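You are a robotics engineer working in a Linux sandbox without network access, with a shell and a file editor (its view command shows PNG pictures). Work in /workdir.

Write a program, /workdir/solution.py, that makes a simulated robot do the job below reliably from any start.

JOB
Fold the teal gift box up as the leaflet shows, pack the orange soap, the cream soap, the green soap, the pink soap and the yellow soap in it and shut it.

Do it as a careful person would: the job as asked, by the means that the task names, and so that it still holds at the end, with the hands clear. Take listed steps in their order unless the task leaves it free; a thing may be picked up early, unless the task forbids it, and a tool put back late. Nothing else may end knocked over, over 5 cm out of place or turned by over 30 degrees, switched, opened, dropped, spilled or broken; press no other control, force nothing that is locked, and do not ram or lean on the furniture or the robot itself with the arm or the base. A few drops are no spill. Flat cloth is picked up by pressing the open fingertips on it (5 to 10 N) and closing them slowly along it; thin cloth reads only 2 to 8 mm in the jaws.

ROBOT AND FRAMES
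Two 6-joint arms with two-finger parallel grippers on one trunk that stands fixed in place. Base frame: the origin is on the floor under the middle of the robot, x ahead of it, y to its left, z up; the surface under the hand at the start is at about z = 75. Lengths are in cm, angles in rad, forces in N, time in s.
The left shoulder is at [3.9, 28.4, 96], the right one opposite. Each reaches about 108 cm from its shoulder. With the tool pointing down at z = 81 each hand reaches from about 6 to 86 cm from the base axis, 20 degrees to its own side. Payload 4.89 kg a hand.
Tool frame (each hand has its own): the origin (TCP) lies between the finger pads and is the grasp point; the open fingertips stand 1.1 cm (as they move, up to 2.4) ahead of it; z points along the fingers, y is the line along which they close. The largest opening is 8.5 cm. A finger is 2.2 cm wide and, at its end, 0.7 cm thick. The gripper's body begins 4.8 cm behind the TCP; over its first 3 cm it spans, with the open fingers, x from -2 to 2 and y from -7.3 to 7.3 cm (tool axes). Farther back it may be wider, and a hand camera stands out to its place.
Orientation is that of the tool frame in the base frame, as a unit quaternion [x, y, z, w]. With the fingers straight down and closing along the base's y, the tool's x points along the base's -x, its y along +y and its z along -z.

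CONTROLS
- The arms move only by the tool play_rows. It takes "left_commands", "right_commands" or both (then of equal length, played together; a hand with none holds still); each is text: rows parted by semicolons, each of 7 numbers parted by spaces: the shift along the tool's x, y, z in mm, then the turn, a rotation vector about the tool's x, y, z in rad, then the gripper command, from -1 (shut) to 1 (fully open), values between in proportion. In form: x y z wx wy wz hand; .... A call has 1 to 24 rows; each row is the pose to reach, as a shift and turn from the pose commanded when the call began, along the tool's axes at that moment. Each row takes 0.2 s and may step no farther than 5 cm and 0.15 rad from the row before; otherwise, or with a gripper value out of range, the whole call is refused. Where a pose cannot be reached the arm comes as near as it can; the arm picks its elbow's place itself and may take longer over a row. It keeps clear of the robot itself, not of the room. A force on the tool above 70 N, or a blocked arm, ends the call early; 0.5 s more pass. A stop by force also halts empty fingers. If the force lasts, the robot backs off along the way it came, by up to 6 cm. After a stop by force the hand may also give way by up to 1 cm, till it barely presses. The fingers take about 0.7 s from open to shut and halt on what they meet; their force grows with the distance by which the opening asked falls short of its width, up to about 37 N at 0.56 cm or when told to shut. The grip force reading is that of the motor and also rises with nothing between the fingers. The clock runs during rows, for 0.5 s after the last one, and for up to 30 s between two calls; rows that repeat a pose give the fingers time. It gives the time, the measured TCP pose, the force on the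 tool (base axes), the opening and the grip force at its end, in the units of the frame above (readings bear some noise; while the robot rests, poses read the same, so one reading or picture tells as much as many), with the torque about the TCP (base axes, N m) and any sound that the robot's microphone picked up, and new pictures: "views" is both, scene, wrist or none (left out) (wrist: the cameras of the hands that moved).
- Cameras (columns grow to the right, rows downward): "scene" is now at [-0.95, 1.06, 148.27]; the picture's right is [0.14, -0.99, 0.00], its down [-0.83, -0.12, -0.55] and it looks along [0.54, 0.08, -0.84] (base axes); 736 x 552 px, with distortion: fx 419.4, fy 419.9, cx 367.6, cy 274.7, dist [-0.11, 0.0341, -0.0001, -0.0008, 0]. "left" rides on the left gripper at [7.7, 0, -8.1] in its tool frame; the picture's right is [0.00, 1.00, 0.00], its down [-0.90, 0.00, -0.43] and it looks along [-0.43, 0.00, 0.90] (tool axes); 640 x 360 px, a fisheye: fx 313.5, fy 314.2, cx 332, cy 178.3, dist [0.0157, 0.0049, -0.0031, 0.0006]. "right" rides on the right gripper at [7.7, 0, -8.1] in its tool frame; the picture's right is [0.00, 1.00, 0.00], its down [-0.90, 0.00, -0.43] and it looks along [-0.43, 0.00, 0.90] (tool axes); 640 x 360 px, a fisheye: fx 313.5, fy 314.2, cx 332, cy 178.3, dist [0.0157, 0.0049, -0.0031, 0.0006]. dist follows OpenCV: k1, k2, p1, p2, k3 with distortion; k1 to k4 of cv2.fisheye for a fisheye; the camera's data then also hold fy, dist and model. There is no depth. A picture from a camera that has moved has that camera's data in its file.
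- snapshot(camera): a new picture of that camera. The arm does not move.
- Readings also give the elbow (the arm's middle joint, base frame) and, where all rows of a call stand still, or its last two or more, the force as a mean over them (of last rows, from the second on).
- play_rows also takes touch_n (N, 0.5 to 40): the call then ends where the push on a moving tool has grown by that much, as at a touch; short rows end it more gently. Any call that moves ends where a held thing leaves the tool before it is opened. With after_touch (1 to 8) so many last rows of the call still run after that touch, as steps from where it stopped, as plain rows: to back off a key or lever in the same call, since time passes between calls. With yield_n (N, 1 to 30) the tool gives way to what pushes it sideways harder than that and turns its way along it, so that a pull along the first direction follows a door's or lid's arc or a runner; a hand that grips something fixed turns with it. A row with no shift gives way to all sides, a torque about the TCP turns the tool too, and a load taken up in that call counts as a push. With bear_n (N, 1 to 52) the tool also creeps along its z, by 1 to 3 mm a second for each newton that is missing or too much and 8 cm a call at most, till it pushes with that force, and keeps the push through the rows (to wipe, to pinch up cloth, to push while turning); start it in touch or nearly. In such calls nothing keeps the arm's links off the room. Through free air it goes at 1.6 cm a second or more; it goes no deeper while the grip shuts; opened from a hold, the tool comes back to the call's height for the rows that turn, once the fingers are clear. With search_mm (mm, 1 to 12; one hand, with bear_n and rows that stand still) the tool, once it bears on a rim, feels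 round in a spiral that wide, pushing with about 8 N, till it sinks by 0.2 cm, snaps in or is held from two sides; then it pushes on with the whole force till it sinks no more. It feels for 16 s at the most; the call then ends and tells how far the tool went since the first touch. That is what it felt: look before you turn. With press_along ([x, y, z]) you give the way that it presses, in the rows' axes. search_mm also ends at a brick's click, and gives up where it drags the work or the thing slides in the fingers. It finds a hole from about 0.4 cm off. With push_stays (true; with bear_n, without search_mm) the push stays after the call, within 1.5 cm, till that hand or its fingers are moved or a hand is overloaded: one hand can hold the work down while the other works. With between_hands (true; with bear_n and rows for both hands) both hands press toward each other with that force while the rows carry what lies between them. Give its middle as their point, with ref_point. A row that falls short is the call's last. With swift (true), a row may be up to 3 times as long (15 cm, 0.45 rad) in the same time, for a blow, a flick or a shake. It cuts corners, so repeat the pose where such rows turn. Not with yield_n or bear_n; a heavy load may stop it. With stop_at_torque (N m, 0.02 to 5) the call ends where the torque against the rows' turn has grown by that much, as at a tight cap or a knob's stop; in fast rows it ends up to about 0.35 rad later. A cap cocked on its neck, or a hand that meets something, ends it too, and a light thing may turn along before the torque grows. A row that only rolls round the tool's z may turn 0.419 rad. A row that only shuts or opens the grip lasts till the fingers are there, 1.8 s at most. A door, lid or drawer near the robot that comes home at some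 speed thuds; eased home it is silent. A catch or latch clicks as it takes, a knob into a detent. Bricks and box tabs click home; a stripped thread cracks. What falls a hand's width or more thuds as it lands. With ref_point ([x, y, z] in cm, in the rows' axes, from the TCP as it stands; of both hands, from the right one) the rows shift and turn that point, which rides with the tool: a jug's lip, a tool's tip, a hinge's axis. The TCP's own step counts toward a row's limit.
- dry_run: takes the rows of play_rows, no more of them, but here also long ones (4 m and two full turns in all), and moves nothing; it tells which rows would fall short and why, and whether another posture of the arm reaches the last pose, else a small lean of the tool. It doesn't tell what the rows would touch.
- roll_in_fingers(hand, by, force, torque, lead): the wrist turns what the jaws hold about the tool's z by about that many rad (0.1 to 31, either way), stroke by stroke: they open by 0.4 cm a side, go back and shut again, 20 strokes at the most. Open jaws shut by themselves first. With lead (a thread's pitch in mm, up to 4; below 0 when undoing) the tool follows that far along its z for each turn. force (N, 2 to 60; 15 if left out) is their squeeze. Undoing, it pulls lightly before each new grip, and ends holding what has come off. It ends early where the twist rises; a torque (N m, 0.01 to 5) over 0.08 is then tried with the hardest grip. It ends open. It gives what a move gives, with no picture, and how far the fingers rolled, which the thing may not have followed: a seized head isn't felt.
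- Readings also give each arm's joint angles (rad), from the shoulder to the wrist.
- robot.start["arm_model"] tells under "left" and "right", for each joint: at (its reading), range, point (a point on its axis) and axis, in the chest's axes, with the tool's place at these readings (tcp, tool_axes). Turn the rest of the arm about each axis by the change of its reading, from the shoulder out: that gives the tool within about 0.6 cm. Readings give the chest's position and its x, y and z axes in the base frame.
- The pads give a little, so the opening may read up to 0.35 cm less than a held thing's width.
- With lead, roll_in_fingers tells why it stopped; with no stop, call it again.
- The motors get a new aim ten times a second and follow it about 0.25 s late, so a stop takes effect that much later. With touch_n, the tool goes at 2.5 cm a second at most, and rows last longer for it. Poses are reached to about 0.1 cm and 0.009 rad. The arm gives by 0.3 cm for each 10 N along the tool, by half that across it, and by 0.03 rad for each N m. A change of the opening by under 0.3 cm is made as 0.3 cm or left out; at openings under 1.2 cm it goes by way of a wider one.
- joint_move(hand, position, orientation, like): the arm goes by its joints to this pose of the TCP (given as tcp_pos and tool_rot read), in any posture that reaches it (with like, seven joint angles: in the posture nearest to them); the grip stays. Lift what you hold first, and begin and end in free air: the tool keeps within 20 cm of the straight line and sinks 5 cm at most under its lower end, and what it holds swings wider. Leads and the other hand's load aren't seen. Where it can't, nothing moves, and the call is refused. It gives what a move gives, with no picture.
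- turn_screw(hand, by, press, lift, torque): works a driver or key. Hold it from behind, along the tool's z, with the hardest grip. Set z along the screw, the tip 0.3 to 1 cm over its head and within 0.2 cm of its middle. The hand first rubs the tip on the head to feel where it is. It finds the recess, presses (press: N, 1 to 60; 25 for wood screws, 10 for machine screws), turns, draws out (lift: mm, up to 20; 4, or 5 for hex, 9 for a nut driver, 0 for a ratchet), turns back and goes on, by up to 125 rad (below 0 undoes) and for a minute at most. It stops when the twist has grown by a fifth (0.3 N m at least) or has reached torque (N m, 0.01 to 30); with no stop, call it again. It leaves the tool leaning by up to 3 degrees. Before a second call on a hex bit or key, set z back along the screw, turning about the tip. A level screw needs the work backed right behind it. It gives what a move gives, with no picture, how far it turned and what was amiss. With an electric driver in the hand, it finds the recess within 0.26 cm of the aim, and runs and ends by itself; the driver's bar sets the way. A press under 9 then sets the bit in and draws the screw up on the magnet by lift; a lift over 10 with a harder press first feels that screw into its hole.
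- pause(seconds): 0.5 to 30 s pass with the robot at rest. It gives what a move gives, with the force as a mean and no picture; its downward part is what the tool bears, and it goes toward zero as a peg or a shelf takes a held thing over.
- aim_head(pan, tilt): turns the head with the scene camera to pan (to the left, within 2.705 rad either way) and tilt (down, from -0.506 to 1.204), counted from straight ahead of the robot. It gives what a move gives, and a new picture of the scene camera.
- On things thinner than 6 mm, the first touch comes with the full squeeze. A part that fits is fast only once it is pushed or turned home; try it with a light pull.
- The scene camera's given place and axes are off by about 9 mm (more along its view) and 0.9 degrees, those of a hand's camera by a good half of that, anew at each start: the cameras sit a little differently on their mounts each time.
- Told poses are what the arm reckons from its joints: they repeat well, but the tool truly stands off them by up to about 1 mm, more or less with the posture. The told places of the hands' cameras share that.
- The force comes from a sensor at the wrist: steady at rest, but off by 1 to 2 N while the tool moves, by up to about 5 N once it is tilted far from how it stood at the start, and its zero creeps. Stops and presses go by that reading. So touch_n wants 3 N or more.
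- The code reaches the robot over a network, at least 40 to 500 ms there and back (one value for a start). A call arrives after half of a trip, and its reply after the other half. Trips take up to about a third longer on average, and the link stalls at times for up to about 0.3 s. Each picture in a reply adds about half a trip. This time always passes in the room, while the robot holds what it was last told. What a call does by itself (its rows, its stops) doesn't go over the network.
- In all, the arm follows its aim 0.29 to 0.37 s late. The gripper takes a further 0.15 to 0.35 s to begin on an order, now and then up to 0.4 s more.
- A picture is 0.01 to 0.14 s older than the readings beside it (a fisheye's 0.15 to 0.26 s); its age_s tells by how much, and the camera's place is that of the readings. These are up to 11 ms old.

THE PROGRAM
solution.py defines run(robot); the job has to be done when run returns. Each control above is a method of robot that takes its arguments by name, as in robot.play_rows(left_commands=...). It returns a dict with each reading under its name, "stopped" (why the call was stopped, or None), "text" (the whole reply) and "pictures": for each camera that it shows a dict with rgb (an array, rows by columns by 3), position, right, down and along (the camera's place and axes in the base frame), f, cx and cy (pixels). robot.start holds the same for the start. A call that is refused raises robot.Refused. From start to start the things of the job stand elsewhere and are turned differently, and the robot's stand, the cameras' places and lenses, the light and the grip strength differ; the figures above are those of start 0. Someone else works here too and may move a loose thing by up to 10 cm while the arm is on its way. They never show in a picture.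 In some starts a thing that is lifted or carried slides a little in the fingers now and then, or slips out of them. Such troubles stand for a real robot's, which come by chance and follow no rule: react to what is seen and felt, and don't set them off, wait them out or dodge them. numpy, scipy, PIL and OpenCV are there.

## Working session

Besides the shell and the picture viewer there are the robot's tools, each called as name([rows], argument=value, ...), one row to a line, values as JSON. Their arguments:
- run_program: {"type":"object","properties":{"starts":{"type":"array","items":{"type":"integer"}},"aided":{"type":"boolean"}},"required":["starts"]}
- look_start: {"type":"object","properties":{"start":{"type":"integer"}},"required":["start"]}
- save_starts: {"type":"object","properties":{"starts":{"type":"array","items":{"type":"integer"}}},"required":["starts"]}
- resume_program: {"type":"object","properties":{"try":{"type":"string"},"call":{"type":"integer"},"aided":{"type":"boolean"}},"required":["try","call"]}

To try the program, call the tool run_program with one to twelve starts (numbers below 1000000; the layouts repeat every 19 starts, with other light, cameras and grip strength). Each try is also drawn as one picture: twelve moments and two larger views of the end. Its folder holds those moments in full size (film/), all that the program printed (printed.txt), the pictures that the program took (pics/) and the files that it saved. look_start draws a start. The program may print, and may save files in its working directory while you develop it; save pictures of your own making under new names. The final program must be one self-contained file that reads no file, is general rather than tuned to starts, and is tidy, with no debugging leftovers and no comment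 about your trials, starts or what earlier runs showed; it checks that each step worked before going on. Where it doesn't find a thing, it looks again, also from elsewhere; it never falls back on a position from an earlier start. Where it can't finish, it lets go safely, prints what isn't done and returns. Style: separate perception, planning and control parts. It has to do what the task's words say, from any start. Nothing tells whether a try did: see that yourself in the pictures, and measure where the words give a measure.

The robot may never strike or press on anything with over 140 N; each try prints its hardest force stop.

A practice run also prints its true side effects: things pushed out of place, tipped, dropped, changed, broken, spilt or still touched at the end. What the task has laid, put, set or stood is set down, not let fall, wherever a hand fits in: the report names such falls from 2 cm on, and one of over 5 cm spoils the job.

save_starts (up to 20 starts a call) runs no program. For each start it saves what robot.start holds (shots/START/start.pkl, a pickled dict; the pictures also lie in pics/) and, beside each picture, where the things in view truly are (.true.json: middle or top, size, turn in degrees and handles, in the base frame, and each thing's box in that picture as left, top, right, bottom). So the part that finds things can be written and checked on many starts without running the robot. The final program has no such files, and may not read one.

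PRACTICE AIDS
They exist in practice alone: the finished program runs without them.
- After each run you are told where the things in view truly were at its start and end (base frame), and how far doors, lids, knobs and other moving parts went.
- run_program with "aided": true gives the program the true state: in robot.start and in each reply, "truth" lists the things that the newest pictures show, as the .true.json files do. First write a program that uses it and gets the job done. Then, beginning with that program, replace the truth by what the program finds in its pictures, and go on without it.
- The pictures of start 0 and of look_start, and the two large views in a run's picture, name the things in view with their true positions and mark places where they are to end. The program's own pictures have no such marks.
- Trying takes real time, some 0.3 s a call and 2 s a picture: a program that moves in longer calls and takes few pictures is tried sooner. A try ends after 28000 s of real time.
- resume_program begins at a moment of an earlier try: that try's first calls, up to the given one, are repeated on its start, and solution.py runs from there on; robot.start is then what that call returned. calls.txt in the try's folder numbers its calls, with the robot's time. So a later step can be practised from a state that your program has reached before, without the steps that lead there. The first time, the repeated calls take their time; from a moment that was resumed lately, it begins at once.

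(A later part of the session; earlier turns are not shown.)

run_program(starts=[39,40,43,44,46,48,49,50,51,53,54,55], aided=true)

```text
start 39: the program ran to its end; ended at 986 s after 403 calls; force stops 0; side effects: none; picture: runs/059_start39/film.png
truly, at the start (base frame, cm): teal gift box middle [53.2, 6.0, 75.1], turned -110.0 degrees; orange soap middle [53.0, -18.6, 76.8], turned -99.0 degrees; teal gift box inside top [53.4, 6.0, 75.3], turned -110.0 degrees; cream soap middle [54.8, -29.2, 76.8], turned -106.0 degrees; green soap middle [60.8, -20.3, 76.8], turned -104.0 degrees; pink soap middle [62.6, -30.9, 76.8], turned -97.0 degrees; yellow soap middle [68.6, -22.0, 76.8], turned -101.0 degrees; clothes peg middle [56.1, -52.9, 86.0], turned -89.0 degrees; clothes peg jaw middle [55.0, -52.9, 86.0], turned to -0.0 degrees (shut 0.0, open 18.0); clothes peg jaw middle [58.9, -52.9, 86.0], turned to -0.0 degrees (shut 0.0, open 18.0); clothes peg middle [59.9, -52.9, 86.0], turned -92.0 degrees; clothes peg jaw middle [63.3, -52.9, 86.0], turned to -0.0 degrees (shut 0.0, open 18.0); clothes peg middle [64.4, -52.9, 86.0], turned -91.0 degrees; clothes peg jaw middle [67.2, -52.8, 86.0], turned to -0.0 degrees (shut 0.0, open 18.0); clothes peg middle [68.2, -52.7, 86.0], turned -89.0 degrees; clothes peg jaw middle [58.2, -61.5, 86.0], turned to -0.0 degrees (shut 0.0, open 18.0)
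truly, at the end (base frame, cm): teal gift box inside top [46.1, 12.3, 75.3], turned -101.0 degrees; teal gift box right lid wing middle [44.3, 2.2, 77.8], turned to 87.8 degrees (shut 90.0, open 0.0); teal gift box right side middle [44.0, 1.8, 77.6], turned to 89.7 degrees (shut 90.0, open 0.0); teal gift box left side middle [48.0, 22.8, 77.6], turned to 89.5 degrees (shut 90.0, open 0.0); teal gift box left lid wing middle [48.1, 22.3, 77.8], turned to 87.8 degrees (shut 90.0, open 0.0); teal gift box wall top middle [38.3, 13.8, 80.0], turned to 81.3 degrees (shut 90.0, open 0.0); teal gift box lid middle [46.4, 12.2, 79.6], turned to 92.1 degrees (shut 90.0, open 0.0); teal gift box inner wall middle [38.6, 13.7, 77.7], turned to 97.7 degrees (shut 90.0, open 0.0); teal gift box front wall middle [37.9, 13.8, 77.6], turned to 89.5 degrees (shut 90.0, open 0.0); teal gift box lid flap middle [39.0, 13.6, 77.3], turned to 88.3 degrees (shut 90.0, open 0.0); teal gift box back wall middle [54.0, 10.8, 77.6], turned to 90.4 degrees (shut 90.0, open 0.0); soap board middle [59.7, -25.2, 75.4], turned -102.0 degrees; gift box leaflet middle [70.8, 54.9, 88.3], turned -88.0 degrees
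truly, parts that move: clothes peg jaw turns from 0 (shut) to 18 (open) degrees: -0 at the start, -0 to -0 on the way, -0 at the end; clothes peg jaw turns from 0 (shut) to 18 (open) degrees: -0 at the start, -0 to -0 on the way, -0 at the end; clothes peg jaw turns from 0 (shut) to 18 (open) degrees: -0 at the start, -0 to -0 on the way, -0 at the end; clothes peg jaw turns from 0 (shut) to 18 (open) degrees: -0 at the start, -0 to -0 on the way, -0 at the end; clothes peg jaw turns from 0 (shut) to 18 (open) degrees: -0 at the start, -0 to -0 on the way, -0 at the end; clothes peg jaw turns from 0 (shut) to 18 (open) degrees: -0 at the start, -0 to -0 on the way, -0 at the end; teal gift box front wall turns from 90 (shut) to 0 (open) degrees: -0 at the start, -0 to 91.2 on the way, 89.5 at the end; teal gift box back wall turns from 90 (shut) to 0 (open) degrees: -0 at the start, -0.8 to 90.6 on the way, 90.4 at the end
 
real 4834 s 02:13:22 {'play_rows': 3786, 'aim_head': 7, 'snapshot': 346, 'pause': 602}

start 40: the program ran to its end; ended at 1250 s after 448 calls; force stops 0; side effects: none; picture: runs/059_start40/film.png
truly, at the start (base frame, cm): teal gift box middle [53.9, 23.8, 75.1], turned -124.0 degrees; orange soap middle [45.1, -6.1, 76.8], turned 180.0 degrees; teal gift box inside top [54.0, 23.7, 75.3], turned -124.0 degrees; cream soap middle [34.9, -9.5, 76.8], turned 173.0 degrees; green soap middle [44.7, -14.1, 76.8], turned 175.0 degrees; pink soap middle [34.4, -17.5, 76.8], turned -178.0 degrees; yellow soap middle [44.2, -22.1, 76.8], turned 178.0 degrees; clothes peg jaw middle [58.3, -42.9, 86.0], turned to -0.0 degrees (shut 0.0, open 18.0); clothes peg middle [59.4, -42.9, 86.0], turned -91.0 degrees; clothes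 peg jaw middle [62.2, -42.8, 86.0], turned to -0.0 degrees (shut 0.0, open 18.0); clothes peg middle [54.9, -42.9, 86.0], turned -92.0 degrees; clothes peg middle [63.2, -42.7, 86.0], turned -89.0 degrees; clothes peg jaw middle [53.9, -42.9, 86.0], turned to -0.0 degrees (shut 0.0, open 18.0); clothes peg middle [51.1, -42.9, 86.0], turned -89.0 degrees; clothes peg jaw middle [50.0, -42.9, 86.0], turned to -0.0 degrees (shut 0.0, open 18.0); clothes peg middle [60.7, -51.9, 86.0], turned -81.0 degrees
truly, at the end (base frame, cm): teal gift box inside top [41.8, 18.3, 75.3], turned -99.0 degrees; teal gift box right lid wing middle [40.3, 8.1, 77.8], turned to 87.8 degrees (shut 90.0, open 0.0); teal gift box right side middle [39.9, 7.8, 77.6], turned to 89.7 degrees (shut 90.0, open 0.0); teal gift box left side middle [43.3, 28.9, 77.6], turned to 89.5 degrees (shut 90.0, open 0.0); teal gift box left lid wing middle [43.5, 28.4, 77.8], turned to 87.8 degrees (shut 90.0, open 0.0); teal gift box wall top middle [33.9, 19.6, 80.0], turned to 86.9 degrees (shut 90.0, open 0.0); teal gift box lid middle [42.1, 18.3, 79.6], turned to 92.5 degrees (shut 90.0, open 0.0); teal gift box front wall middle [33.5, 19.6, 77.6], turned to 89.4 degrees (shut 90.0, open 0.0); teal gift box inner wall middle [34.3, 19.5, 77.6], turned to 92.2 degrees (shut 90.0, open 0.0); teal gift box lid flap middle [34.6, 19.5, 77.3], turned to 87.7 degrees (shut 90.0, open 0.0); teal gift box back wall middle [49.7, 17.0, 77.6], turned to 90.0 degrees (shut 90.0, open 0.0); soap board middle [39.7, -13.8, 75.4], turned 177.0 degrees
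truly, parts that move: clothes peg jaw turns from 0 (shut) to 18 (open) degrees: -0 at the start, -0 to -0 on the way, -0 at the end; clothes peg jaw turns from 0 (shut) to 18 (open) degrees: -0 at the start, -0 to -0 on the way, -0 at the end; clothes peg jaw turns from 0 (shut) to 18 (open) degrees: -0 at the start, -0 to -0 on the way, -0 at the end; clothes peg jaw turns from 0 (shut) to 18 (open) degrees: -0 at the start, -0 to -0 on the way, -0 at the end; clothes peg jaw turns from 0 (shut) to 18 (open) degrees: -0 at the start, -0 to -0 on the way, -0 at the end; clothes peg jaw turns from 0 (shut) to 18 (open) degrees: -0 at the start, -0 to -0 on the way, -0 at the end; teal gift box back wall turns from 90 (shut) to 0 (open) degrees: -0 at the start, -1 to 90.6 on the way, 90 at the end; teal gift box left side turns from 90 (shut) to 0 (open) degrees: 0 at the start, 0 to 146.5 on the way, 89.5 at the end
 
real 5638 s 02:26:52 {'play_rows': 4472, 'aim_head': 7, 'snapshot': 456, 'pause': 592}

start 43: the program ran to its end; ended at 1068 s after 420 calls; force stops 0; side effects: none; picture: runs/059_start43/film.png
truly, at the start (base frame, cm): teal gift box middle [51.8, 30.5, 75.1], turned -8.0 degrees; orange soap middle [62.4, -10.7, 76.8], turned 180.0 degrees; teal gift box inside top [51.8, 30.7, 75.3], turned -8.0 degrees; cream soap middle [52.2, -14.1, 76.8], turned 173.0 degrees; green soap middle [62.0, -18.7, 76.8], turned 175.0 degrees; pink soap middle [51.8, -22.1, 76.8], turned -178.0 degrees; yellow soap middle [61.5, -26.7, 76.8], turned 178.0 degrees; clothes peg middle [56.1, -47.9, 86.0], turned -89.0 degrees; clothes peg jaw middle [55.0, -47.9, 86.0], turned to -0.0 degrees (shut 0.0, open 18.0); clothes peg jaw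 middle [58.8, -47.9, 86.0], turned to -0.0 degrees (shut 0.0, open 18.0); clothes peg middle [59.9, -47.9, 86.0], turned -92.0 degrees; clothes peg jaw middle [63.3, -48.0, 86.0], turned to -0.0 degrees (shut 0.0, open 18.0); clothes peg middle [64.3, -47.9, 86.0], turned -91.0 degrees; clothes peg jaw middle [67.1, -47.8, 86.0], turned to -0.0 degrees (shut 0.0, open 18.0); clothes peg middle [68.2, -47.8, 86.0], turned -89.0 degrees; soap board middle [57.0, -18.4, 75.4], turned 177.0 degrees
truly, at the end (base frame, cm): teal gift box inside top [47.7, 22.6, 75.3], turned -110.0 degrees; teal gift box right lid wing middle [44.3, 12.9, 77.8], turned to 87.8 degrees (shut 90.0, open 0.0); teal gift box right side middle [43.9, 12.7, 77.6], turned to 89.6 degrees (shut 90.0, open 0.0); teal gift box left side middle [51.3, 32.7, 77.6], turned to 89.5 degrees (shut 90.0, open 0.0); teal gift box left lid wing middle [51.4, 32.2, 77.8], turned to 87.8 degrees (shut 90.0, open 0.0); teal gift box lid middle [48.0, 22.5, 79.6], turned to 92.4 degrees (shut 90.0, open 0.0); teal gift box wall top middle [40.2, 25.4, 79.9], turned to 92.3 degrees (shut 90.0, open 0.0); teal gift box front wall middle [39.9, 25.5, 77.6], turned to 89.4 degrees (shut 90.0, open 0.0); teal gift box inner wall middle [40.6, 25.2, 77.6], turned to 86.8 degrees (shut 90.0, open 0.0); teal gift box lid flap middle [40.9, 25.1, 77.3], turned to 87.8 degrees (shut 90.0, open 0.0); teal gift box back wall middle [55.2, 19.9, 77.6], turned to 90.1 degrees (shut 90.0, open 0.0); soap board middle [57.0, -18.4, 75.4], turned 177.0 degrees; gift box leaflet middle [81.6, 48.5, 88.3], turned -78.0 degrees
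truly, parts that move: clothes peg jaw turns from 0 (shut) to 18 (open) degrees: -0 at the start, -0 to -0 on the way, -0 at the end; clothes peg jaw turns from 0 (shut) to 18 (open) degrees: -0 at the start, -0 to -0 on the way, -0 at the end; clothes peg jaw turns from 0 (shut) to 18 (open) degrees: -0 at the start, -0 to -0 on the way, -0 at the end; clothes peg jaw turns from 0 (shut) to 18 (open) degrees: -0 at the start, -0 to -0 on the way, -0 at the end; clothes peg jaw turns from 0 (shut) to 18 (open) degrees: -0 at the start, -0 to -0 on the way, -0 at the end; clothes peg jaw turns from 0 (shut) to 18 (open) degrees: -0 at the start, -0 to -0 on the way, -0 at the end; teal gift box back wall turns from 90 (shut) to 0 (open) degrees: -0 at the start, -0.1 to 90.6 on the way, 90.1 at the end; teal gift box left side turns from 90 (shut) to 0 (open) degrees: 0 at the start, 0 to 146.7 on the way, 89.5 at the end
 
real 5267 s 02:19:40 {'play_rows': 4107, 'aim_head': 7, 'snapshot': 408, 'pause': 642}

start 44: the program ran to its end; ended at 960 s after 405 calls; force stops 0; side effects: none; picture: runs/059_start44/film.png
truly, at the start (base frame, cm): teal gift box middle [47.8, 18.1, 75.1], turned -105.0 degrees; orange soap middle [37.9, -8.5, 76.8], turned -112.0 degrees; teal gift box inside top [47.9, 18.1, 75.3], turned -105.0 degrees; cream soap middle [37.4, -19.3, 76.8], turned -119.0 degrees; green soap middle [45.1, -11.8, 76.8], turned -117.0 degrees; pink soap middle [44.6, -22.6, 76.8], turned -110.0 degrees; yellow soap middle [52.4, -15.1, 76.8], turned -114.0 degrees; clothes peg middle [63.2, -42.7, 86.0], turned -89.0 degrees; clothes peg jaw middle [62.2, -42.8, 86.0], turned to -0.0 degrees (shut 0.0, open 18.0); clothes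 peg middle [59.4, -42.9, 86.0], turned -91.0 degrees; clothes peg jaw middle [58.3, -42.9, 86.0], turned to -0.0 degrees (shut 0.0, open 18.0); teal gift box left lid wing middle [71.1, 24.5, 75.1], turned to 0.0 degrees (shut 90.0, open 0.0); teal gift box left back ear middle [61.2, 28.1, 75.1], turned to 0.0 degrees (shut 90.0, open 0.0); clothes peg middle [54.9, -42.9, 86.0], turned -92.0 degrees; clothes peg jaw middle [53.9, -42.9, 86.0], turned to -0.0 degrees (shut 0.0, open 18.0); clothes peg middle [64.4, -51.7, 86.0], turned -98.0 degrees
truly, at the end (base frame, cm): teal gift box inside top [40.0, 16.6, 75.3], turned -95.0 degrees; teal gift box right lid wing middle [39.2, 6.4, 77.8], turned to 87.7 degrees (shut 90.0, open 0.0); teal gift box right side middle [38.9, 6.0, 77.6], turned to 89.5 degrees (shut 90.0, open 0.0); teal gift box left side middle [40.7, 27.3, 77.6], turned to 89.5 degrees (shut 90.0, open 0.0); teal gift box left lid wing middle [40.9, 26.9, 77.8], turned to 87.8 degrees (shut 90.0, open 0.0); teal gift box wall top middle [32.0, 17.3, 80.0], turned to 79.6 degrees (shut 90.0, open 0.0); teal gift box lid middle [40.3, 16.6, 79.6], turned to 92.0 degrees (shut 90.0, open 0.0); teal gift box inner wall middle [32.4, 17.2, 77.7], turned to 99.4 degrees (shut 90.0, open 0.0); teal gift box front wall middle [31.6, 17.3, 77.6], turned to 89.5 degrees (shut 90.0, open 0.0); teal gift box lid flap middle [32.7, 17.2, 77.3], turned to 88.3 degrees (shut 90.0, open 0.0); teal gift box back wall middle [47.9, 16.0, 77.6], turned to 90.5 degrees (shut 90.0, open 0.0); soap board middle [43.1, -16.4, 75.4], turned -115.0 degrees
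truly, parts that move: clothes peg jaw turns from 0 (shut) to 18 (open) degrees: -0 at the start, -0 to -0 on the way, -0 at the end; clothes peg jaw turns from 0 (shut) to 18 (open) degrees: -0 at the start, -0 to -0 on the way, -0 at the end; teal gift box left lid wing turns from 90 (shut) to 0 (open) degrees: 0 at the start, 0 to 93.7 on the way, 87.8 at the end; teal gift box left back ear turns from 90 (shut) to 0 (open) degrees: 0 at the start, -27.9 to 155.4 on the way, 92.5 at the end; clothes peg jaw turns from 0 (shut) to 18 (open) degrees: -0 at the start, -0 to -0 on the way, -0 at the end; teal gift box left side turns from 90 (shut) to 0 (open) degrees: 0 at the start, 0 to 146.6 on the way, 89.5 at the end; teal gift box front wall turns from 90 (shut) to 0 (open) degrees: -0 at the start, -0 to 91 on the way, 89.5 at the end; clothes peg jaw turns from 0 (shut) to 18 (open) degrees: -0 at the start, -0 to -0 on the way, -0 at the end
 
real 4661 s 02:11:54 {'play_rows': 3660, 'aim_head': 8, 'snapshot': 315, 'pause': 583}

start 46: the program ran to its end; ended at 994 s after 404 calls; force stops 0; side effects: none; picture: runs/059_start46/film.png
truly, at the start (base frame, cm): teal gift box middle [40.8, 25.4, 75.1], turned -116.0 degrees; orange soap middle [40.4, -6.3, 76.8], turned -137.0 degrees; teal gift box inside top [41.0, 25.3, 75.3], turned -116.0 degrees; cream soap middle [35.4, -15.8, 76.8], turned -144.0 degrees; green soap middle [45.6, -12.4, 76.8], turned -142.0 degrees; pink soap middle [40.6, -21.9, 76.8], turned -135.0 degrees; yellow soap middle [50.8, -18.5, 76.8], turned -139.0 degrees; teal gift box left lid wing middle [64.9, 27.0, 75.1], turned to 0.0 degrees (shut 90.0, open 0.0); teal gift box left back ear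 middle [56.0, 32.5, 75.1], turned to 0.0 degrees (shut 90.0, open 0.0); teal gift box lid middle [59.3, 16.3, 75.1], turned to 0.0 degrees (shut 90.0, open 0.0); gift box leaflet middle [75.7, 62.5, 88.3], turned -109.0 degrees; teal gift box left side middle [46.6, 37.1, 75.1], turned to 0.0 degrees (shut 90.0, open 0.0); clothes peg jaw middle [53.8, -42.9, 86.0], turned to -0.0 degrees (shut 0.0, open 18.0); clothes peg middle [54.9, -42.9, 86.0], turned -92.0 degrees; clothes peg middle [51.1, -42.9, 86.0], turned -89.0 degrees; clothes peg jaw middle [50.0, -42.9, 86.0], turned to -0.0 degrees (shut 0.0, open 18.0)
truly, at the end (base frame, cm): teal gift box inside top [40.3, 16.6, 75.3], turned -96.0 degrees; teal gift box right lid wing middle [39.3, 6.4, 77.8], turned to 87.8 degrees (shut 90.0, open 0.0); teal gift box right side middle [39.0, 6.0, 77.6], turned to 89.5 degrees (shut 90.0, open 0.0); teal gift box left side middle [41.3, 27.2, 77.6], turned to 89.5 degrees (shut 90.0, open 0.0); teal gift box left lid wing middle [41.5, 26.8, 77.8], turned to 87.7 degrees (shut 90.0, open 0.0); teal gift box wall top middle [32.3, 17.4, 80.0], turned to 88.0 degrees (shut 90.0, open 0.0); teal gift box lid middle [40.6, 16.6, 79.6], turned to 92.1 degrees (shut 90.0, open 0.0); teal gift box front wall middle [32.0, 17.5, 77.6], turned to 89.4 degrees (shut 90.0, open 0.0); teal gift box inner wall middle [32.7, 17.4, 77.6], turned to 91.1 degrees (shut 90.0, open 0.0); teal gift box lid flap middle [33.1, 17.3, 77.3], turned to 88.1 degrees (shut 90.0, open 0.0); teal gift box back wall middle [48.3, 15.8, 77.6], turned to 90.3 degrees (shut 90.0, open 0.0); soap board middle [41.8, -15.6, 75.4], turned -140.0 degrees
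truly, parts that move: teal gift box left lid wing turns from 90 (shut) to 0 (open) degrees: 0 at the start, 0 to 92.9 on the way, 87.7 at the end; teal gift box left back ear turns from 90 (shut) to 0 (open) degrees: 0 at the start, -27.9 to 152 on the way, 90.4 at the end; teal gift box lid turns from 90 (shut) to 0 (open) degrees: 0 at the start, -3 to 92.1 on the way, 92.1 at the end; teal gift box left side turns from 90 (shut) to 0 (open) degrees: 0 at the start, 0 to 146.5 on the way, 89.5 at the end; clothes peg jaw turns from 0 (shut) to 18 (open) degrees: -0 at the start, -0 to -0 on the way, -0 at the end; clothes peg jaw turns from 0 (shut) to 18 (open) degrees: -0 at the start, -0 to -0 on the way, -0 at the end; teal gift box left front ear turns from 90 (shut) to 0 (open) degrees: -0 at the start, -27.9 to 150.1 on the way, 89.6 at the end; teal gift box back wall turns from 90 (shut) to 0 (open) degrees: -0 at the start, -0.8 to 90.3 on the way, 90.3 at the end
 
real 4863 s 02:13:59 {'play_rows': 3826, 'aim_head': 7, 'snapshot': 354, 'pause': 586}

start 48: the program ran to its end; ended at 1055 s after 442 calls; force stops 0; side effects: none; picture: runs/059_start48/film.png
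truly, at the start (base frame, cm): teal gift box middle [51.6, 21.7, 75.1], turned -99.0 degrees; orange soap middle [63.9, -16.5, 76.8], turned 83.0 degrees; teal gift box inside top [51.7, 21.7, 75.3], turned -99.0 degrees; cream soap middle [61.7, -6.0, 76.8], turned 76.0 degrees; green soap middle [56.1, -15.2, 76.8], turned 78.0 degrees; pink soap middle [53.9, -4.6, 76.8], turned 85.0 degrees; yellow soap middle [48.2, -13.8, 76.8], turned 81.0 degrees; teal gift box back wall middle [62.0, 20.0, 75.1], turned to -0.0 degrees (shut 90.0, open 0.0); teal gift box left side middle [53.7, 34.6, 75.1], turned to 0.0 degrees (shut 90.0, open 0.0); teal gift box left back ear middle [64.0, 32.9, 75.1], turned to 0.0 degrees (shut 90.0, open 0.0); soap board middle [56.9, -10.2, 75.4], turned 80.0 degrees; teal gift box front wall middle [41.1, 23.4, 75.1], turned to -0.0 degrees (shut 90.0, open 0.0); teal gift box right side middle [49.5, 8.8, 75.1], turned to 0.0 degrees (shut 90.0, open 0.0); teal gift box lid middle [71.9, 18.4, 75.1], turned to 0.0 degrees (shut 90.0, open 0.0); teal gift box right back ear middle [59.8, 7.2, 75.1], turned to 0.0 degrees (shut 90.0, open 0.0); teal gift box wall top middle [38.4, 23.9, 75.1], turned to -0.0 degrees (shut 90.0, open 0.0)
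truly, at the end (base frame, cm): teal gift box inside top [43.0, 19.6, 75.3], turned -96.0 degrees; teal gift box right lid wing middle [42.0, 9.3, 77.8], turned to 87.8 degrees (shut 90.0, open 0.0); teal gift box right side middle [41.7, 9.0, 77.6], turned to 89.5 degrees (shut 90.0, open 0.0); teal gift box left side middle [43.9, 30.2, 77.6], turned to 89.6 degrees (shut 90.0, open 0.0); teal gift box left lid wing middle [44.1, 29.8, 77.8], turned to 87.8 degrees (shut 90.0, open 0.0); teal gift box lid middle [43.3, 19.5, 79.6], turned to 91.9 degrees (shut 90.0, open 0.0); teal gift box wall top middle [35.0, 20.4, 79.9], turned to 90.7 degrees (shut 90.0, open 0.0); teal gift box front wall middle [34.7, 20.4, 77.6], turned to 89.4 degrees (shut 90.0, open 0.0); teal gift box inner wall middle [35.4, 20.3, 77.6], turned to 88.5 degrees (shut 90.0, open 0.0); teal gift box lid flap middle [35.7, 20.3, 77.3], turned to 88.4 degrees (shut 90.0, open 0.0); teal gift box back wall middle [50.9, 18.7, 77.6], turned to 90.6 degrees (shut 90.0, open 0.0); soap board middle [57.0, -10.2, 75.4], turned 80.0 degrees; gift box leaflet middle [67.6, 57.6, 88.3], turned -92.0 degrees
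truly, parts that move: teal gift box back wall turns from 90 (shut) to 0 (open) degrees: -0 at the start, -0.5 to 90.6 on the way, 90.6 at the end; teal gift box left side turns from 90 (shut) to 0 (open) degrees: 0 at the start, 0 to 146.5 on the way, 89.6 at the end; teal gift box left back ear turns from 90 (shut) to 0 (open) degrees: 0 at the start, -27.9 to 156.2 on the way, 92.8 at the end; teal gift box front wall turns from 90 (shut) to 0 (open) degrees: -0 at the start, -0 to 90.5 on the way, 89.4 at the end; teal gift box right side turns from 90 (shut) to 0 (open) degrees: 0 at the start, 0 to 146.5 on the way, 89.5 at the end; teal gift box lid turns from 90 (shut) to 0 (open) degrees: 0 at the start, -3 to 91.9 on the way, 91.9 at the end; teal gift box right back ear turns from 90 (shut) to 0 (open) degrees: 0 at the start, -27.9 to 152.5 on the way, 91.8 at the end; teal gift box wall top turns from 90 (shut) to 0 (open) degrees: -0 at the start, -0 to 97 on the way, 90.7 at the end
 
real 5114 s 02:17:06 {'play_rows': 4039, 'aim_head': 7, 'snapshot': 365, 'pause': 587}

start 49: the program ran to its end; ended at 995 s after 401 calls; force stops 0; side effects: none; picture: runs/059_start49/film.png
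truly, at the start (base frame, cm): teal gift box middle [43.7, 25.0, 75.1], turned -63.0 degrees; orange soap middle [56.4, -4.2, 76.8], turned 179.0 degrees; teal gift box inside top [43.9, 25.1, 75.3], turned -63.0 degrees; cream soap middle [46.2, -7.5, 76.8], turned 172.0 degrees; green soap middle [55.9, -12.2, 76.8], turned 174.0 degrees; pink soap middle [45.7, -15.5, 76.8], turned -179.0 degrees; yellow soap middle [55.4, -20.1, 76.8], turned 177.0 degrees; clothes peg middle [63.2, -42.8, 86.0], turned -89.0 degrees; clothes peg jaw middle [62.1, -42.8, 86.0], turned to -0.0 degrees (shut 0.0, open 18.0); clothes peg middle [59.3, -42.9, 86.0], turned -91.0 degrees; clothes peg jaw middle [58.3, -43.0, 86.0], turned to -0.0 degrees (shut 0.0, open 18.0); clothes peg middle [54.9, -42.9, 86.0], turned -92.0 degrees; clothes peg jaw middle [53.8, -42.9, 86.0], turned to -0.0 degrees (shut 0.0, open 18.0); clothes peg middle [51.1, -42.9, 86.0], turned -89.0 degrees; clothes peg jaw middle [50.0, -42.9, 86.0], turned to -0.0 degrees (shut 0.0, open 18.0); teal gift box right lid wing middle [67.9, 23.7, 75.1], turned to 0.0 degrees (shut 90.0, open 0.0)
truly, at the end (base frame, cm): teal gift box inside top [46.3, 28.7, 75.3], turned -111.0 degrees; teal gift box right lid wing middle [42.7, 19.1, 77.8], turned to 87.8 degrees (shut 90.0, open 0.0); teal gift box right side middle [42.3, 18.8, 77.6], turned to 89.7 degrees (shut 90.0, open 0.0); teal gift box left side middle [50.0, 38.7, 77.6], turned to 89.5 degrees (shut 90.0, open 0.0); teal gift box left lid wing middle [50.1, 38.2, 77.8], turned to 87.7 degrees (shut 90.0, open 0.0); teal gift box lid middle [46.6, 28.6, 79.6], turned to 92.3 degrees (shut 90.0, open 0.0); teal gift box wall top middle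 [38.8, 31.6, 80.0], turned to 79.6 degrees (shut 90.0, open 0.0); teal gift box inner wall middle [39.1, 31.4, 77.7], turned to 99.4 degrees (shut 90.0, open 0.0); teal gift box front wall middle [38.5, 31.7, 77.6], turned to 89.5 degrees (shut 90.0, open 0.0); teal gift box lid flap middle [39.5, 31.3, 77.3], turned to 88.0 degrees (shut 90.0, open 0.0); teal gift box back wall middle [53.7, 25.8, 77.6], turned to 90.2 degrees (shut 90.0, open 0.0); soap board middle [50.9, -11.8, 75.4], turned 176.0 degrees; gift box leaflet middle [76.7, 62.9, 88.3], turned -75.0 degrees
truly, parts that move: clothes peg jaw turns from 0 (shut) to 18 (open) degrees: -0 at the start, -0 to -0 on the way, -0 at the end; clothes peg jaw turns from 0 (shut) to 18 (open) degrees: -0 at the start, -0 to -0 on the way, -0 at the end; clothes peg jaw turns from 0 (shut) to 18 (open) degrees: -0 at the start, -0 to -0 on the way, -0 at the end; clothes peg jaw turns from 0 (shut) to 18 (open) degrees: -0 at the start, -0 to -0 on the way, -0 at the end; teal gift box right lid wing turns from 90 (shut) to 0 (open) degrees: 0 at the start, 0 to 95.6 on the way, 87.8 at the end; teal gift box back wall turns from 90 (shut) to 0 (open) degrees: -0 at the start, -1 to 90.6 on the way, 90.2 at the end; clothes peg jaw turns from 0 (shut) to 18 (open) degrees: -0 at the start, -0 to -0 on the way, -0 at the end; clothes peg jaw turns from 0 (shut) to 18 (open) degrees: -0 at the start, -0 to -0 on the way, -0 at the end
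 
real 4832 s 02:13:30 {'play_rows': 3786, 'aim_head': 9, 'snapshot': 345, 'pause': 601}

start 50: the program ran to its end; ended at 1088 s after 446 calls; force stops 0; side effects: none; picture: runs/059_start50/film.png
truly, at the start (base frame, cm): teal gift box middle [53.6, 17.4, 75.1], turned -109.0 degrees; orange soap middle [56.3, -10.0, 76.8], turned 154.0 degrees; teal gift box inside top [53.8, 17.4, 75.3], turned -109.0 degrees; cream soap middle [45.6, -8.6, 76.8], turned 147.0 degrees; green soap middle [52.4, -17.0, 76.8], turned 149.0 degrees; pink soap middle [41.7, -15.6, 76.8], turned 156.0 degrees; yellow soap middle [48.5, -23.9, 76.8], turned 152.0 degrees; clothes peg middle [59.9, -42.9, 86.0], turned -92.0 degrees; clothes peg jaw middle [63.3, -43.0, 86.0], turned to -0.0 degrees (shut 0.0, open 18.0); clothes peg jaw middle [58.8, -42.9, 86.0], turned to -0.0 degrees (shut 0.0, open 18.0); clothes peg middle [64.3, -42.9, 86.0], turned -91.0 degrees; clothes peg middle [56.1, -42.9, 86.0], turned -89.0 degrees; clothes peg jaw middle [67.1, -42.8, 86.0], turned to -0.0 degrees (shut 0.0, open 18.0); clothes peg jaw middle [55.0, -42.9, 86.0], turned to -0.0 degrees (shut 0.0, open 18.0); clothes peg middle [68.2, -42.8, 86.0], turned -89.0 degrees; clothes peg middle [59.2, -51.5, 86.0], turned -93.0 degrees
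truly, at the end (base frame, cm): teal gift box inside top [47.9, 24.1, 75.3], turned -112.0 degrees; clothes peg jaw middle [53.8, -51.9, 86.0], turned to -0.0 degrees (shut 0.0, open 18.0); clothes peg middle [54.9, -51.8, 86.0], turned -85.0 degrees; clothes peg jaw middle [55.0, -42.9, 86.0], turned to -0.0 degrees (shut 0.0, open 18.0); clothes peg middle [56.1, -42.9, 86.0], turned -89.0 degrees; clothes peg jaw middle [58.2, -51.5, 86.0], turned to -0.0 degrees (shut 0.0, open 18.0); clothes peg middle [59.2, -51.5, 86.0], turned -93.0 degrees; clothes peg jaw middle [58.8, -42.9, 86.0], turned to -0.0 degrees (shut 0.0, open 18.0); clothes peg middle [59.9, -42.9, 86.0], turned -92.0 degrees; clothes peg jaw middle [53.8, -60.7, 86.0], turned to -0.0 degrees (shut 0.0, open 18.0); clothes peg middle [54.9, -60.6, 86.0], turned -90.0 degrees; peg tray middle [62.0, -52.0, 86.7], turned -90.0 degrees; clothes peg jaw middle [63.3, -43.0, 86.0], turned to -0.0 degrees (shut 0.0, open 18.0); clothes peg jaw middle [58.6, -60.8, 86.0], turned to -0.0 degrees (shut 0.0, open 18.0); clothes peg middle [64.3, -42.9, 86.0], turned -91.0 degrees; clothes peg jaw middle [64.7, -52.1, 86.0], turned to -0.0 degrees (shut 0.0, open 18.0)
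truly, parts that move: clothes peg jaw turns from 0 (shut) to 18 (open) degrees: -0 at the start, -0 to -0 on the way, -0 at the end; clothes peg jaw turns from 0 (shut) to 18 (open) degrees: -0 at the start, -0 to -0 on the way, -0 at the end; clothes peg jaw turns from 0 (shut) to 18 (open) degrees: -0 at the start, -0 to -0 on the way, -0 at the end; clothes peg jaw turns from 0 (shut) to 18 (open) degrees: -0 at the start, -0 to -0 on the way, -0 at the end; clothes peg jaw turns from 0 (shut) to 18 (open) degrees: -0 at the start, -0 to -0 on the way, -0 at the end; clothes peg jaw turns from 0 (shut) to 18 (open) degrees: -0 at the start, -0 to -0 on the way, -0 at the end; clothes peg jaw turns from 0 (shut) to 18 (open) degrees: -0 at the start, -0 to -0 on the way, -0 at the end; teal gift box back wall turns from 90 (shut) to 0 (open) degrees: -0 at the start, -0.2 to 90.6 on the way, 90.5 at the end
 
real 5320 s 02:20:30 {'play_rows': 4198, 'aim_head': 7, 'snapshot': 378, 'pause': 621}

start 51: the program ran to its end; ended at 1111 s after 427 calls; force stops 0; side effects: none; picture: runs/059_start51/film.png
truly, at the start (base frame, cm): teal gift box middle [41.7, 23.3, 75.1], turned -104.0 degrees; orange soap middle [58.7, -10.3, 76.8], turned -180.0 degrees; teal gift box inside top [41.9, 23.3, 75.3], turned -104.0 degrees; cream soap middle [48.5, -13.8, 76.8], turned 173.0 degrees; green soap middle [58.3, -18.3, 76.8], turned 175.0 degrees; pink soap middle [48.1, -21.8, 76.8], turned -178.0 degrees; yellow soap middle [58.0, -26.3, 76.8], turned 178.0 degrees; clothes peg jaw middle [58.3, -42.9, 86.0], turned to -0.0 degrees (shut 0.0, open 18.0); clothes peg middle [59.4, -42.9, 86.0], turned -91.0 degrees; clothes peg jaw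 middle [62.2, -42.8, 86.0], turned to -0.0 degrees (shut 0.0, open 18.0); clothes peg middle [54.9, -42.9, 86.0], turned -92.0 degrees; clothes peg jaw middle [53.9, -42.9, 86.0], turned to -0.0 degrees (shut 0.0, open 18.0); clothes peg middle [63.2, -42.7, 86.0], turned -89.0 degrees; teal gift box left lid wing middle [65.0, 29.9, 75.1], turned to 0.0 degrees (shut 90.0, open 0.0); clothes peg middle [51.1, -42.9, 86.0], turned -89.0 degrees; clothes peg jaw middle [50.0, -42.9, 86.0], turned to -0.0 degrees (shut 0.0, open 18.0)
truly, at the end (base frame, cm): teal gift box middle [46.0, 24.3, 75.1], turned -110.0 degrees; teal gift box inside top [46.1, 24.3, 75.3], turned -110.0 degrees; clothes peg jaw middle [48.8, -51.9, 86.0], turned to -0.0 degrees (shut 0.0, open 18.0); clothes peg middle [49.9, -51.8, 86.0], turned -85.0 degrees; clothes peg jaw middle [50.0, -42.9, 86.0], turned to -0.0 degrees (shut 0.0, open 18.0); clothes peg middle [51.1, -42.9, 86.0], turned -89.0 degrees; clothes peg jaw middle [53.2, -51.5, 86.0], turned to -0.0 degrees (shut 0.0, open 18.0); clothes peg middle [54.3, -51.5, 86.0], turned -93.0 degrees; clothes peg jaw middle [53.9, -42.9, 86.0], turned to -0.0 degrees (shut 0.0, open 18.0); clothes peg middle [54.9, -42.9, 86.0], turned -92.0 degrees; peg tray middle [57.0, -52.0, 86.7], turned -90.0 degrees; clothes peg jaw middle [58.3, -42.9, 86.0], turned to -0.0 degrees (shut 0.0, open 18.0); clothes peg jaw middle [59.7, -52.1, 86.0], turned to -0.0 degrees (shut 0.0, open 18.0); clothes peg middle [59.4, -42.9, 86.0], turned -91.0 degrees; clothes peg jaw middle [48.8, -60.6, 86.0], turned to -0.0 degrees (shut 0.0, open 18.0); clothes peg middle [49.9, -60.6, 86.0], turned -90.0 degrees
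truly, parts that move: clothes peg jaw turns from 0 (shut) to 18 (open) degrees: -0 at the start, -0 to -0 on the way, -0 at the end; clothes peg jaw turns from 0 (shut) to 18 (open) degrees: -0 at the start, -0 to -0 on the way, -0 at the end; clothes peg jaw turns from 0 (shut) to 18 (open) degrees: -0 at the start, -0 to -0 on the way, -0 at the end; teal gift box left lid wing turns from 90 (shut) to 0 (open) degrees: 0 at the start, 0 to 92.6 on the way, 87.5 at the end; clothes peg jaw turns from 0 (shut) to 18 (open) degrees: -0 at the start, -0 to -0 on the way, -0 at the end; teal gift box left side turns from 90 (shut) to 0 (open) degrees: 0 at the start, 0 to 145.9 on the way, 89 at the end; clothes peg jaw turns from 0 (shut) to 18 (open) degrees: -0 at the start, -0 to -0 on the way, -0 at the end; clothes peg jaw turns from 0 (shut) to 18 (open) degrees: -0 at the start, -0 to -0 on the way, -0 at the end
 
real 5030 s 02:17:52 {'play_rows': 3962, 'aim_head': 8, 'snapshot': 365, 'pause': 593}

start 53: the program ran to its end; ended at 1198 s after 441 calls; force stops 3, the hardest at 83 N; side effects: none; picture: runs/059_start53/film.png
truly, at the start (base frame, cm): teal gift box middle [45.1, 22.3, 75.1], turned -104.0 degrees; orange soap middle [60.0, -5.3, 76.8], turned 161.0 degrees; teal gift box inside top [45.3, 22.2, 75.3], turned -104.0 degrees; cream soap middle [49.2, -5.2, 76.8], turned 154.0 degrees; green soap middle [56.9, -12.7, 76.8], turned 156.0 degrees; pink soap middle [46.2, -12.6, 76.8], turned 163.0 degrees; yellow soap middle [53.9, -20.1, 76.8], turned 159.0 degrees; teal gift box lid middle [65.1, 17.1, 75.1], turned to 0.0 degrees (shut 90.0, open 0.0); teal gift box back wall middle [55.3, 19.6, 75.1],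 turned to -0.0 degrees (shut 90.0, open 0.0); clothes peg middle [63.2, -42.7, 86.0], turned -89.0 degrees; teal gift box left lid wing middle [68.4, 28.7, 75.1], turned to 0.0 degrees (shut 90.0, open 0.0); clothes peg jaw middle [62.2, -42.8, 86.0], turned to -0.0 degrees (shut 0.0, open 18.0); teal gift box left back ear middle [58.5, 32.3, 75.1], turned to 0.0 degrees (shut 90.0, open 0.0); clothes peg middle [59.4, -42.9, 86.0], turned -91.0 degrees; clothes peg jaw middle [58.3, -42.9, 86.0], turned to -0.0 degrees (shut 0.0, open 18.0); teal gift box lid flap middle [74.4, 14.7, 75.1], turned to 0.0 degrees (shut 90.0, open 0.0)
truly, at the end (base frame, cm): teal gift box middle [43.6, 24.2, 75.1], turned -100.0 degrees; orange soap middle [47.8, 29.6, 76.4], turned 170.0 degrees; teal gift box inside top [43.7, 24.2, 75.3], turned -100.0 degrees; cream soap middle [49.2, -5.2, 76.8], turned 154.0 degrees; green soap middle [56.9, -12.7, 76.8], turned 156.0 degrees; pink soap middle [46.2, -12.6, 76.8], turned 163.0 degrees; yellow soap middle [53.9, -20.1, 76.8], turned 159.0 degrees; clothes peg jaw middle [48.8, -51.9, 86.0], turned to -0.0 degrees (shut 0.0, open 18.0); clothes peg middle [49.9, -51.8, 86.0], turned -85.0 degrees; clothes peg jaw middle [50.0, -42.9, 86.0], turned to -0.0 degrees (shut 0.0, open 18.0); clothes peg middle [51.1, -42.9, 86.0], turned -89.0 degrees; clothes peg jaw middle [53.2, -51.5, 86.0], turned to -0.0 degrees (shut 0.0, open 18.0); clothes peg middle [54.3, -51.5, 86.0], turned -93.0 degrees; clothes peg jaw middle [53.9, -42.9, 86.0], turned to -0.0 degrees (shut 0.0, open 18.0); clothes peg middle [54.9, -42.9, 86.0], turned -92.0 degrees; peg tray middle [57.0, -52.0, 86.7], turned -90.0 degrees
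truly, parts that move: teal gift box lid turns from 90 (shut) to 0 (open) degrees: 0 at the start, -3 to 18.4 on the way, 5.3 at the end; teal gift box back wall turns from 90 (shut) to 0 (open) degrees: -0 at the start, -0.3 to 81.1 on the way, 39.7 at the end; teal gift box left lid wing turns from 90 (shut) to 0 (open) degrees: 0 at the start, 0 to 93.3 on the way, 49.4 at the end; clothes peg jaw turns from 0 (shut) to 18 (open) degrees: -0 at the start, -0 to -0 on the way, -0 at the end; teal gift box left back ear turns from 90 (shut) to 0 (open) degrees: 0 at the start, -27 to 152.7 on the way, 90.6 at the end; clothes peg jaw turns from 0 (shut) to 18 (open) degrees: -0 at the start, -0 to -0 on the way, -0 at the end; teal gift box lid flap turns from 90 (shut) to 0 (open) degrees: 0 at the start, 0 to 142.1 on the way, 83.7 at the end; teal gift box left side turns from 90 (shut) to 0 (open) degrees: 0 at the start, 0 to 145.8 on the way, 89.8 at the end
 
real 5559 s 02:26:44 {'play_rows': 4498, 'aim_head': 10, 'snapshot': 432, 'pause': 505}

start 54: the program ran to its end; ended at 1133 s after 505 calls; force stops 0; side effects: pink soap was let fall 4 cm into its place; picture: runs/059_start54/film.png
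truly, at the start (base frame, cm): teal gift box middle [34.9, 16.6, 75.1], turned -91.0 degrees; orange soap middle [56.6, -9.6, 76.8], turned 157.0 degrees; teal gift box inside top [35.1, 16.6, 75.3], turned -91.0 degrees; cream soap middle [45.8, -8.8, 76.8], turned 150.0 degrees; green soap middle [53.1, -16.8, 76.8], turned 152.0 degrees; pink soap middle [42.4, -16.0, 76.8], turned 159.0 degrees; yellow soap middle [49.6, -24.0, 76.8], turned 155.0 degrees; clothes peg middle [58.2, -42.8, 86.0], turned -89.0 degrees; clothes peg jaw middle [57.1, -42.8, 86.0], turned to -0.0 degrees (shut 0.0, open 18.0); clothes peg middle [54.3, -42.9, 86.0], turned -91.0 degrees; clothes peg jaw middle [53.3, -43.0, 86.0], turned to -0.0 degrees (shut 0.0, open 18.0); clothes peg middle [49.9, -42.9, 86.0], turned -92.0 degrees; clothes peg jaw middle [48.8, -42.9, 86.0], turned to -0.0 degrees (shut 0.0, open 18.0); clothes peg middle [46.1, -42.9, 86.0], turned -89.0 degrees; clothes peg middle [59.4, -51.7, 86.0], turned -98.0 degrees; clothes peg jaw middle [58.3, -51.6, 86.0], turned to -0.0 degrees (shut 0.0, open 18.0)
truly, at the end (base frame, cm): teal gift box middle [45.0, 22.5, 75.1], turned -105.0 degrees; orange soap middle [49.5, 27.5, 76.4], turned 165.0 degrees; teal gift box inside top [45.2, 22.4, 75.3], turned -105.0 degrees; cream soap middle [48.1, 21.7, 76.4], turned 165.0 degrees; green soap middle [42.9, 26.8, 76.4], turned 76.0 degrees; pink soap middle [42.9, 20.9, 77.8], turned -177.0 degrees; yellow soap middle [49.6, -24.0, 76.8], turned 155.0 degrees; clothes peg jaw middle [48.2, -51.5, 86.0], turned to -0.0 degrees (shut 0.0, open 18.0); clothes peg middle [49.2, -51.5, 86.0], turned -93.0 degrees; clothes peg middle [44.9, -51.8, 86.0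], turned -85.0 degrees; clothes peg jaw middle [48.8, -42.9, 86.0], turned to -0.0 degrees (shut 0.0, open 18.0); clothes peg middle [49.9, -42.9, 86.0], turned -92.0 degrees; clothes peg middle [46.1, -42.9, 86.0], turned -89.0 degrees; clothes peg jaw middle [43.8, -51.9, 86.0], turned to -0.0 degrees (shut 0.0, open 18.0); clothes peg jaw middle [45.0, -42.9, 86.0], turned to -0.0 degrees (shut 0.0, open 18.0); peg tray middle [52.0, -52.0, 86.7], turned -90.0 degrees
truly, parts that move: clothes peg jaw turns from 0 (shut) to 18 (open) degrees: -0 at the start, -0 to -0 on the way, -0 at the end; clothes peg jaw turns from 0 (shut) to 18 (open) degrees: -0 at the start, -0 to -0 on the way, -0 at the end; clothes peg jaw turns from 0 (shut) to 18 (open) degrees: -0 at the start, -0 to -0 on the way, -0 at the end; clothes peg jaw turns from 0 (shut) to 18 (open) degrees: -0 at the start, -0 to -0 on the way, -0 at the end; teal gift box left back ear turns from 90 (shut) to 0 (open) degrees: 0 at the start, -34.3 to 153.7 on the way, 91.4 at the end; teal gift box left lid wing turns from 90 (shut) to 0 (open) degrees: 0 at the start, 0 to 93.8 on the way, 48.7 at the end; clothes peg jaw turns from 0 (shut) to 18 (open) degrees: -0 at the start, -0 to -0 on the way, -0 at the end; clothes peg jaw turns from 0 (shut) to 18 (open) degrees: -0 at the start, -0 to -0 on the way, -0 at the end
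 
real 5312 s 02:20:22 {'play_rows': 4295, 'aim_head': 7, 'snapshot': 354, 'pause': 559}

start 55: the program ran to its end; ended at 1063 s after 452 calls; force stops 0; side effects: none; picture: runs/059_start55/film.png
truly, at the start (base frame, cm): teal gift box middle [40.3, 21.0, 75.1], turned -92.0 degrees; orange soap middle [43.5, -5.3, 76.8], turned -113.0 degrees; teal gift box inside top [40.5, 21.0, 75.3], turned -92.0 degrees; cream soap middle [42.7, -16.1, 76.8], turned -120.0 degrees; green soap middle [50.7, -8.9, 76.8], turned -118.0 degrees; pink soap middle [49.9, -19.6, 76.8], turned -111.0 degrees; yellow soap middle [57.9, -12.4, 76.8], turned -115.0 degrees; teal gift box lid middle [60.9, 20.4, 75.1], turned to 0.0 degrees (shut 90.0, open 0.0); teal gift box back wall middle [50.9, 20.7, 75.1], turned to -0.0 degrees (shut 90.0, open 0.0); teal gift box lid flap middle [70.5, 20.0, 75.1], turned to 0.0 degrees (shut 90.0, open 0.0); teal gift box left lid wing middle [61.6, 32.4, 75.1], turned to 0.0 degrees (shut 90.0, open 0.0); clothes peg middle [58.2, -47.8, 86.0], turned -89.0 degrees; clothes peg jaw middle [57.1, -47.8, 86.0], turned to -0.0 degrees (shut 0.0, open 18.0); clothes peg middle [54.3, -47.9, 86.0], turned -91.0 degrees; teal gift box right lid wing middle [60.9, 8.3, 75.1], turned to 0.0 degrees (shut 90.0, open 0.0); clothes peg jaw middle [53.3, -48.0, 86.0], turned to -0.0 degrees (shut 0.0, open 18.0)
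truly, at the end (base frame, cm): teal gift box inside top [43.3, 19.5, 75.3], turned -101.0 degrees; teal gift box right lid wing middle [41.3, 9.4, 77.8], turned to 87.8 degrees (shut 90.0, open 0.0); teal gift box right side middle [41.0, 9.1, 77.6], turned to 89.6 degrees (shut 90.0, open 0.0); teal gift box left side middle [45.2, 30.0, 77.6], turned to 89.7 degrees (shut 90.0, open 0.0); teal gift box left lid wing middle [45.3, 29.6, 77.8], turned to 87.8 degrees (shut 90.0, open 0.0); teal gift box wall top middle [35.4, 21.1, 79.9], turned to 93.8 degrees (shut 90.0, open 0.0); teal gift box lid middle [43.6, 19.5, 79.6], turned to 92.0 degrees (shut 90.0, open 0.0); teal gift box front wall middle [35.1, 21.1, 77.6], turned to 89.4 degrees (shut 90.0, open 0.0); teal gift box inner wall middle [35.8, 21.0, 77.6], turned to 85.3 degrees (shut 90.0, open 0.0); teal gift box lid flap middle [36.1, 20.9, 77.3], turned to 88.3 degrees (shut 90.0, open 0.0); teal gift box back wall middle [51.1, 18.0, 77.6], turned to 90.5 degrees (shut 90.0, open 0.0); soap board middle [48.5, -13.3, 75.4], turned -116.0 degrees; gift box leaflet middle [71.9, 58.4, 88.3], turned -91.0 degrees
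truly, parts that move: teal gift box lid turns from 90 (shut) to 0 (open) degrees: 0 at the start, -3 to 92 on the way, 92 at the end; teal gift box back wall turns from 90 (shut) to 0 (open) degrees: -0 at the start, -0.3 to 90.6 on the way, 90.5 at the end; teal gift box lid flap turns from 90 (shut) to 0 (open) degrees: 0 at the start, 0 to 143.4 on the way, 88.3 at the end; teal gift box left lid wing turns from 90 (shut) to 0 (open) degrees: 0 at the start, 0 to 92.4 on the way, 87.8 at the end; clothes peg jaw turns from 0 (shut) to 18 (open) degrees: -0 at the start, -0 to -0 on the way, -0 at the end; teal gift box right lid wing turns from 90 (shut) to 0 (open) degrees: 0 at the start, 0 to 93.2 on the way, 87.8 at the end; clothes peg jaw turns from 0 (shut) to 18 (open) degrees: -0 at the start, -0 to -0 on the way, -0 at the end; teal gift box left back ear turns from 90 (shut) to 0 (open) degrees: 0 at the start, -27.9 to 153.7 on the way, 91.3 at the end
 
real 5043 s 02:18:16 {'play_rows': 3955, 'aim_head': 7, 'snapshot': 370, 'pause': 605}
```

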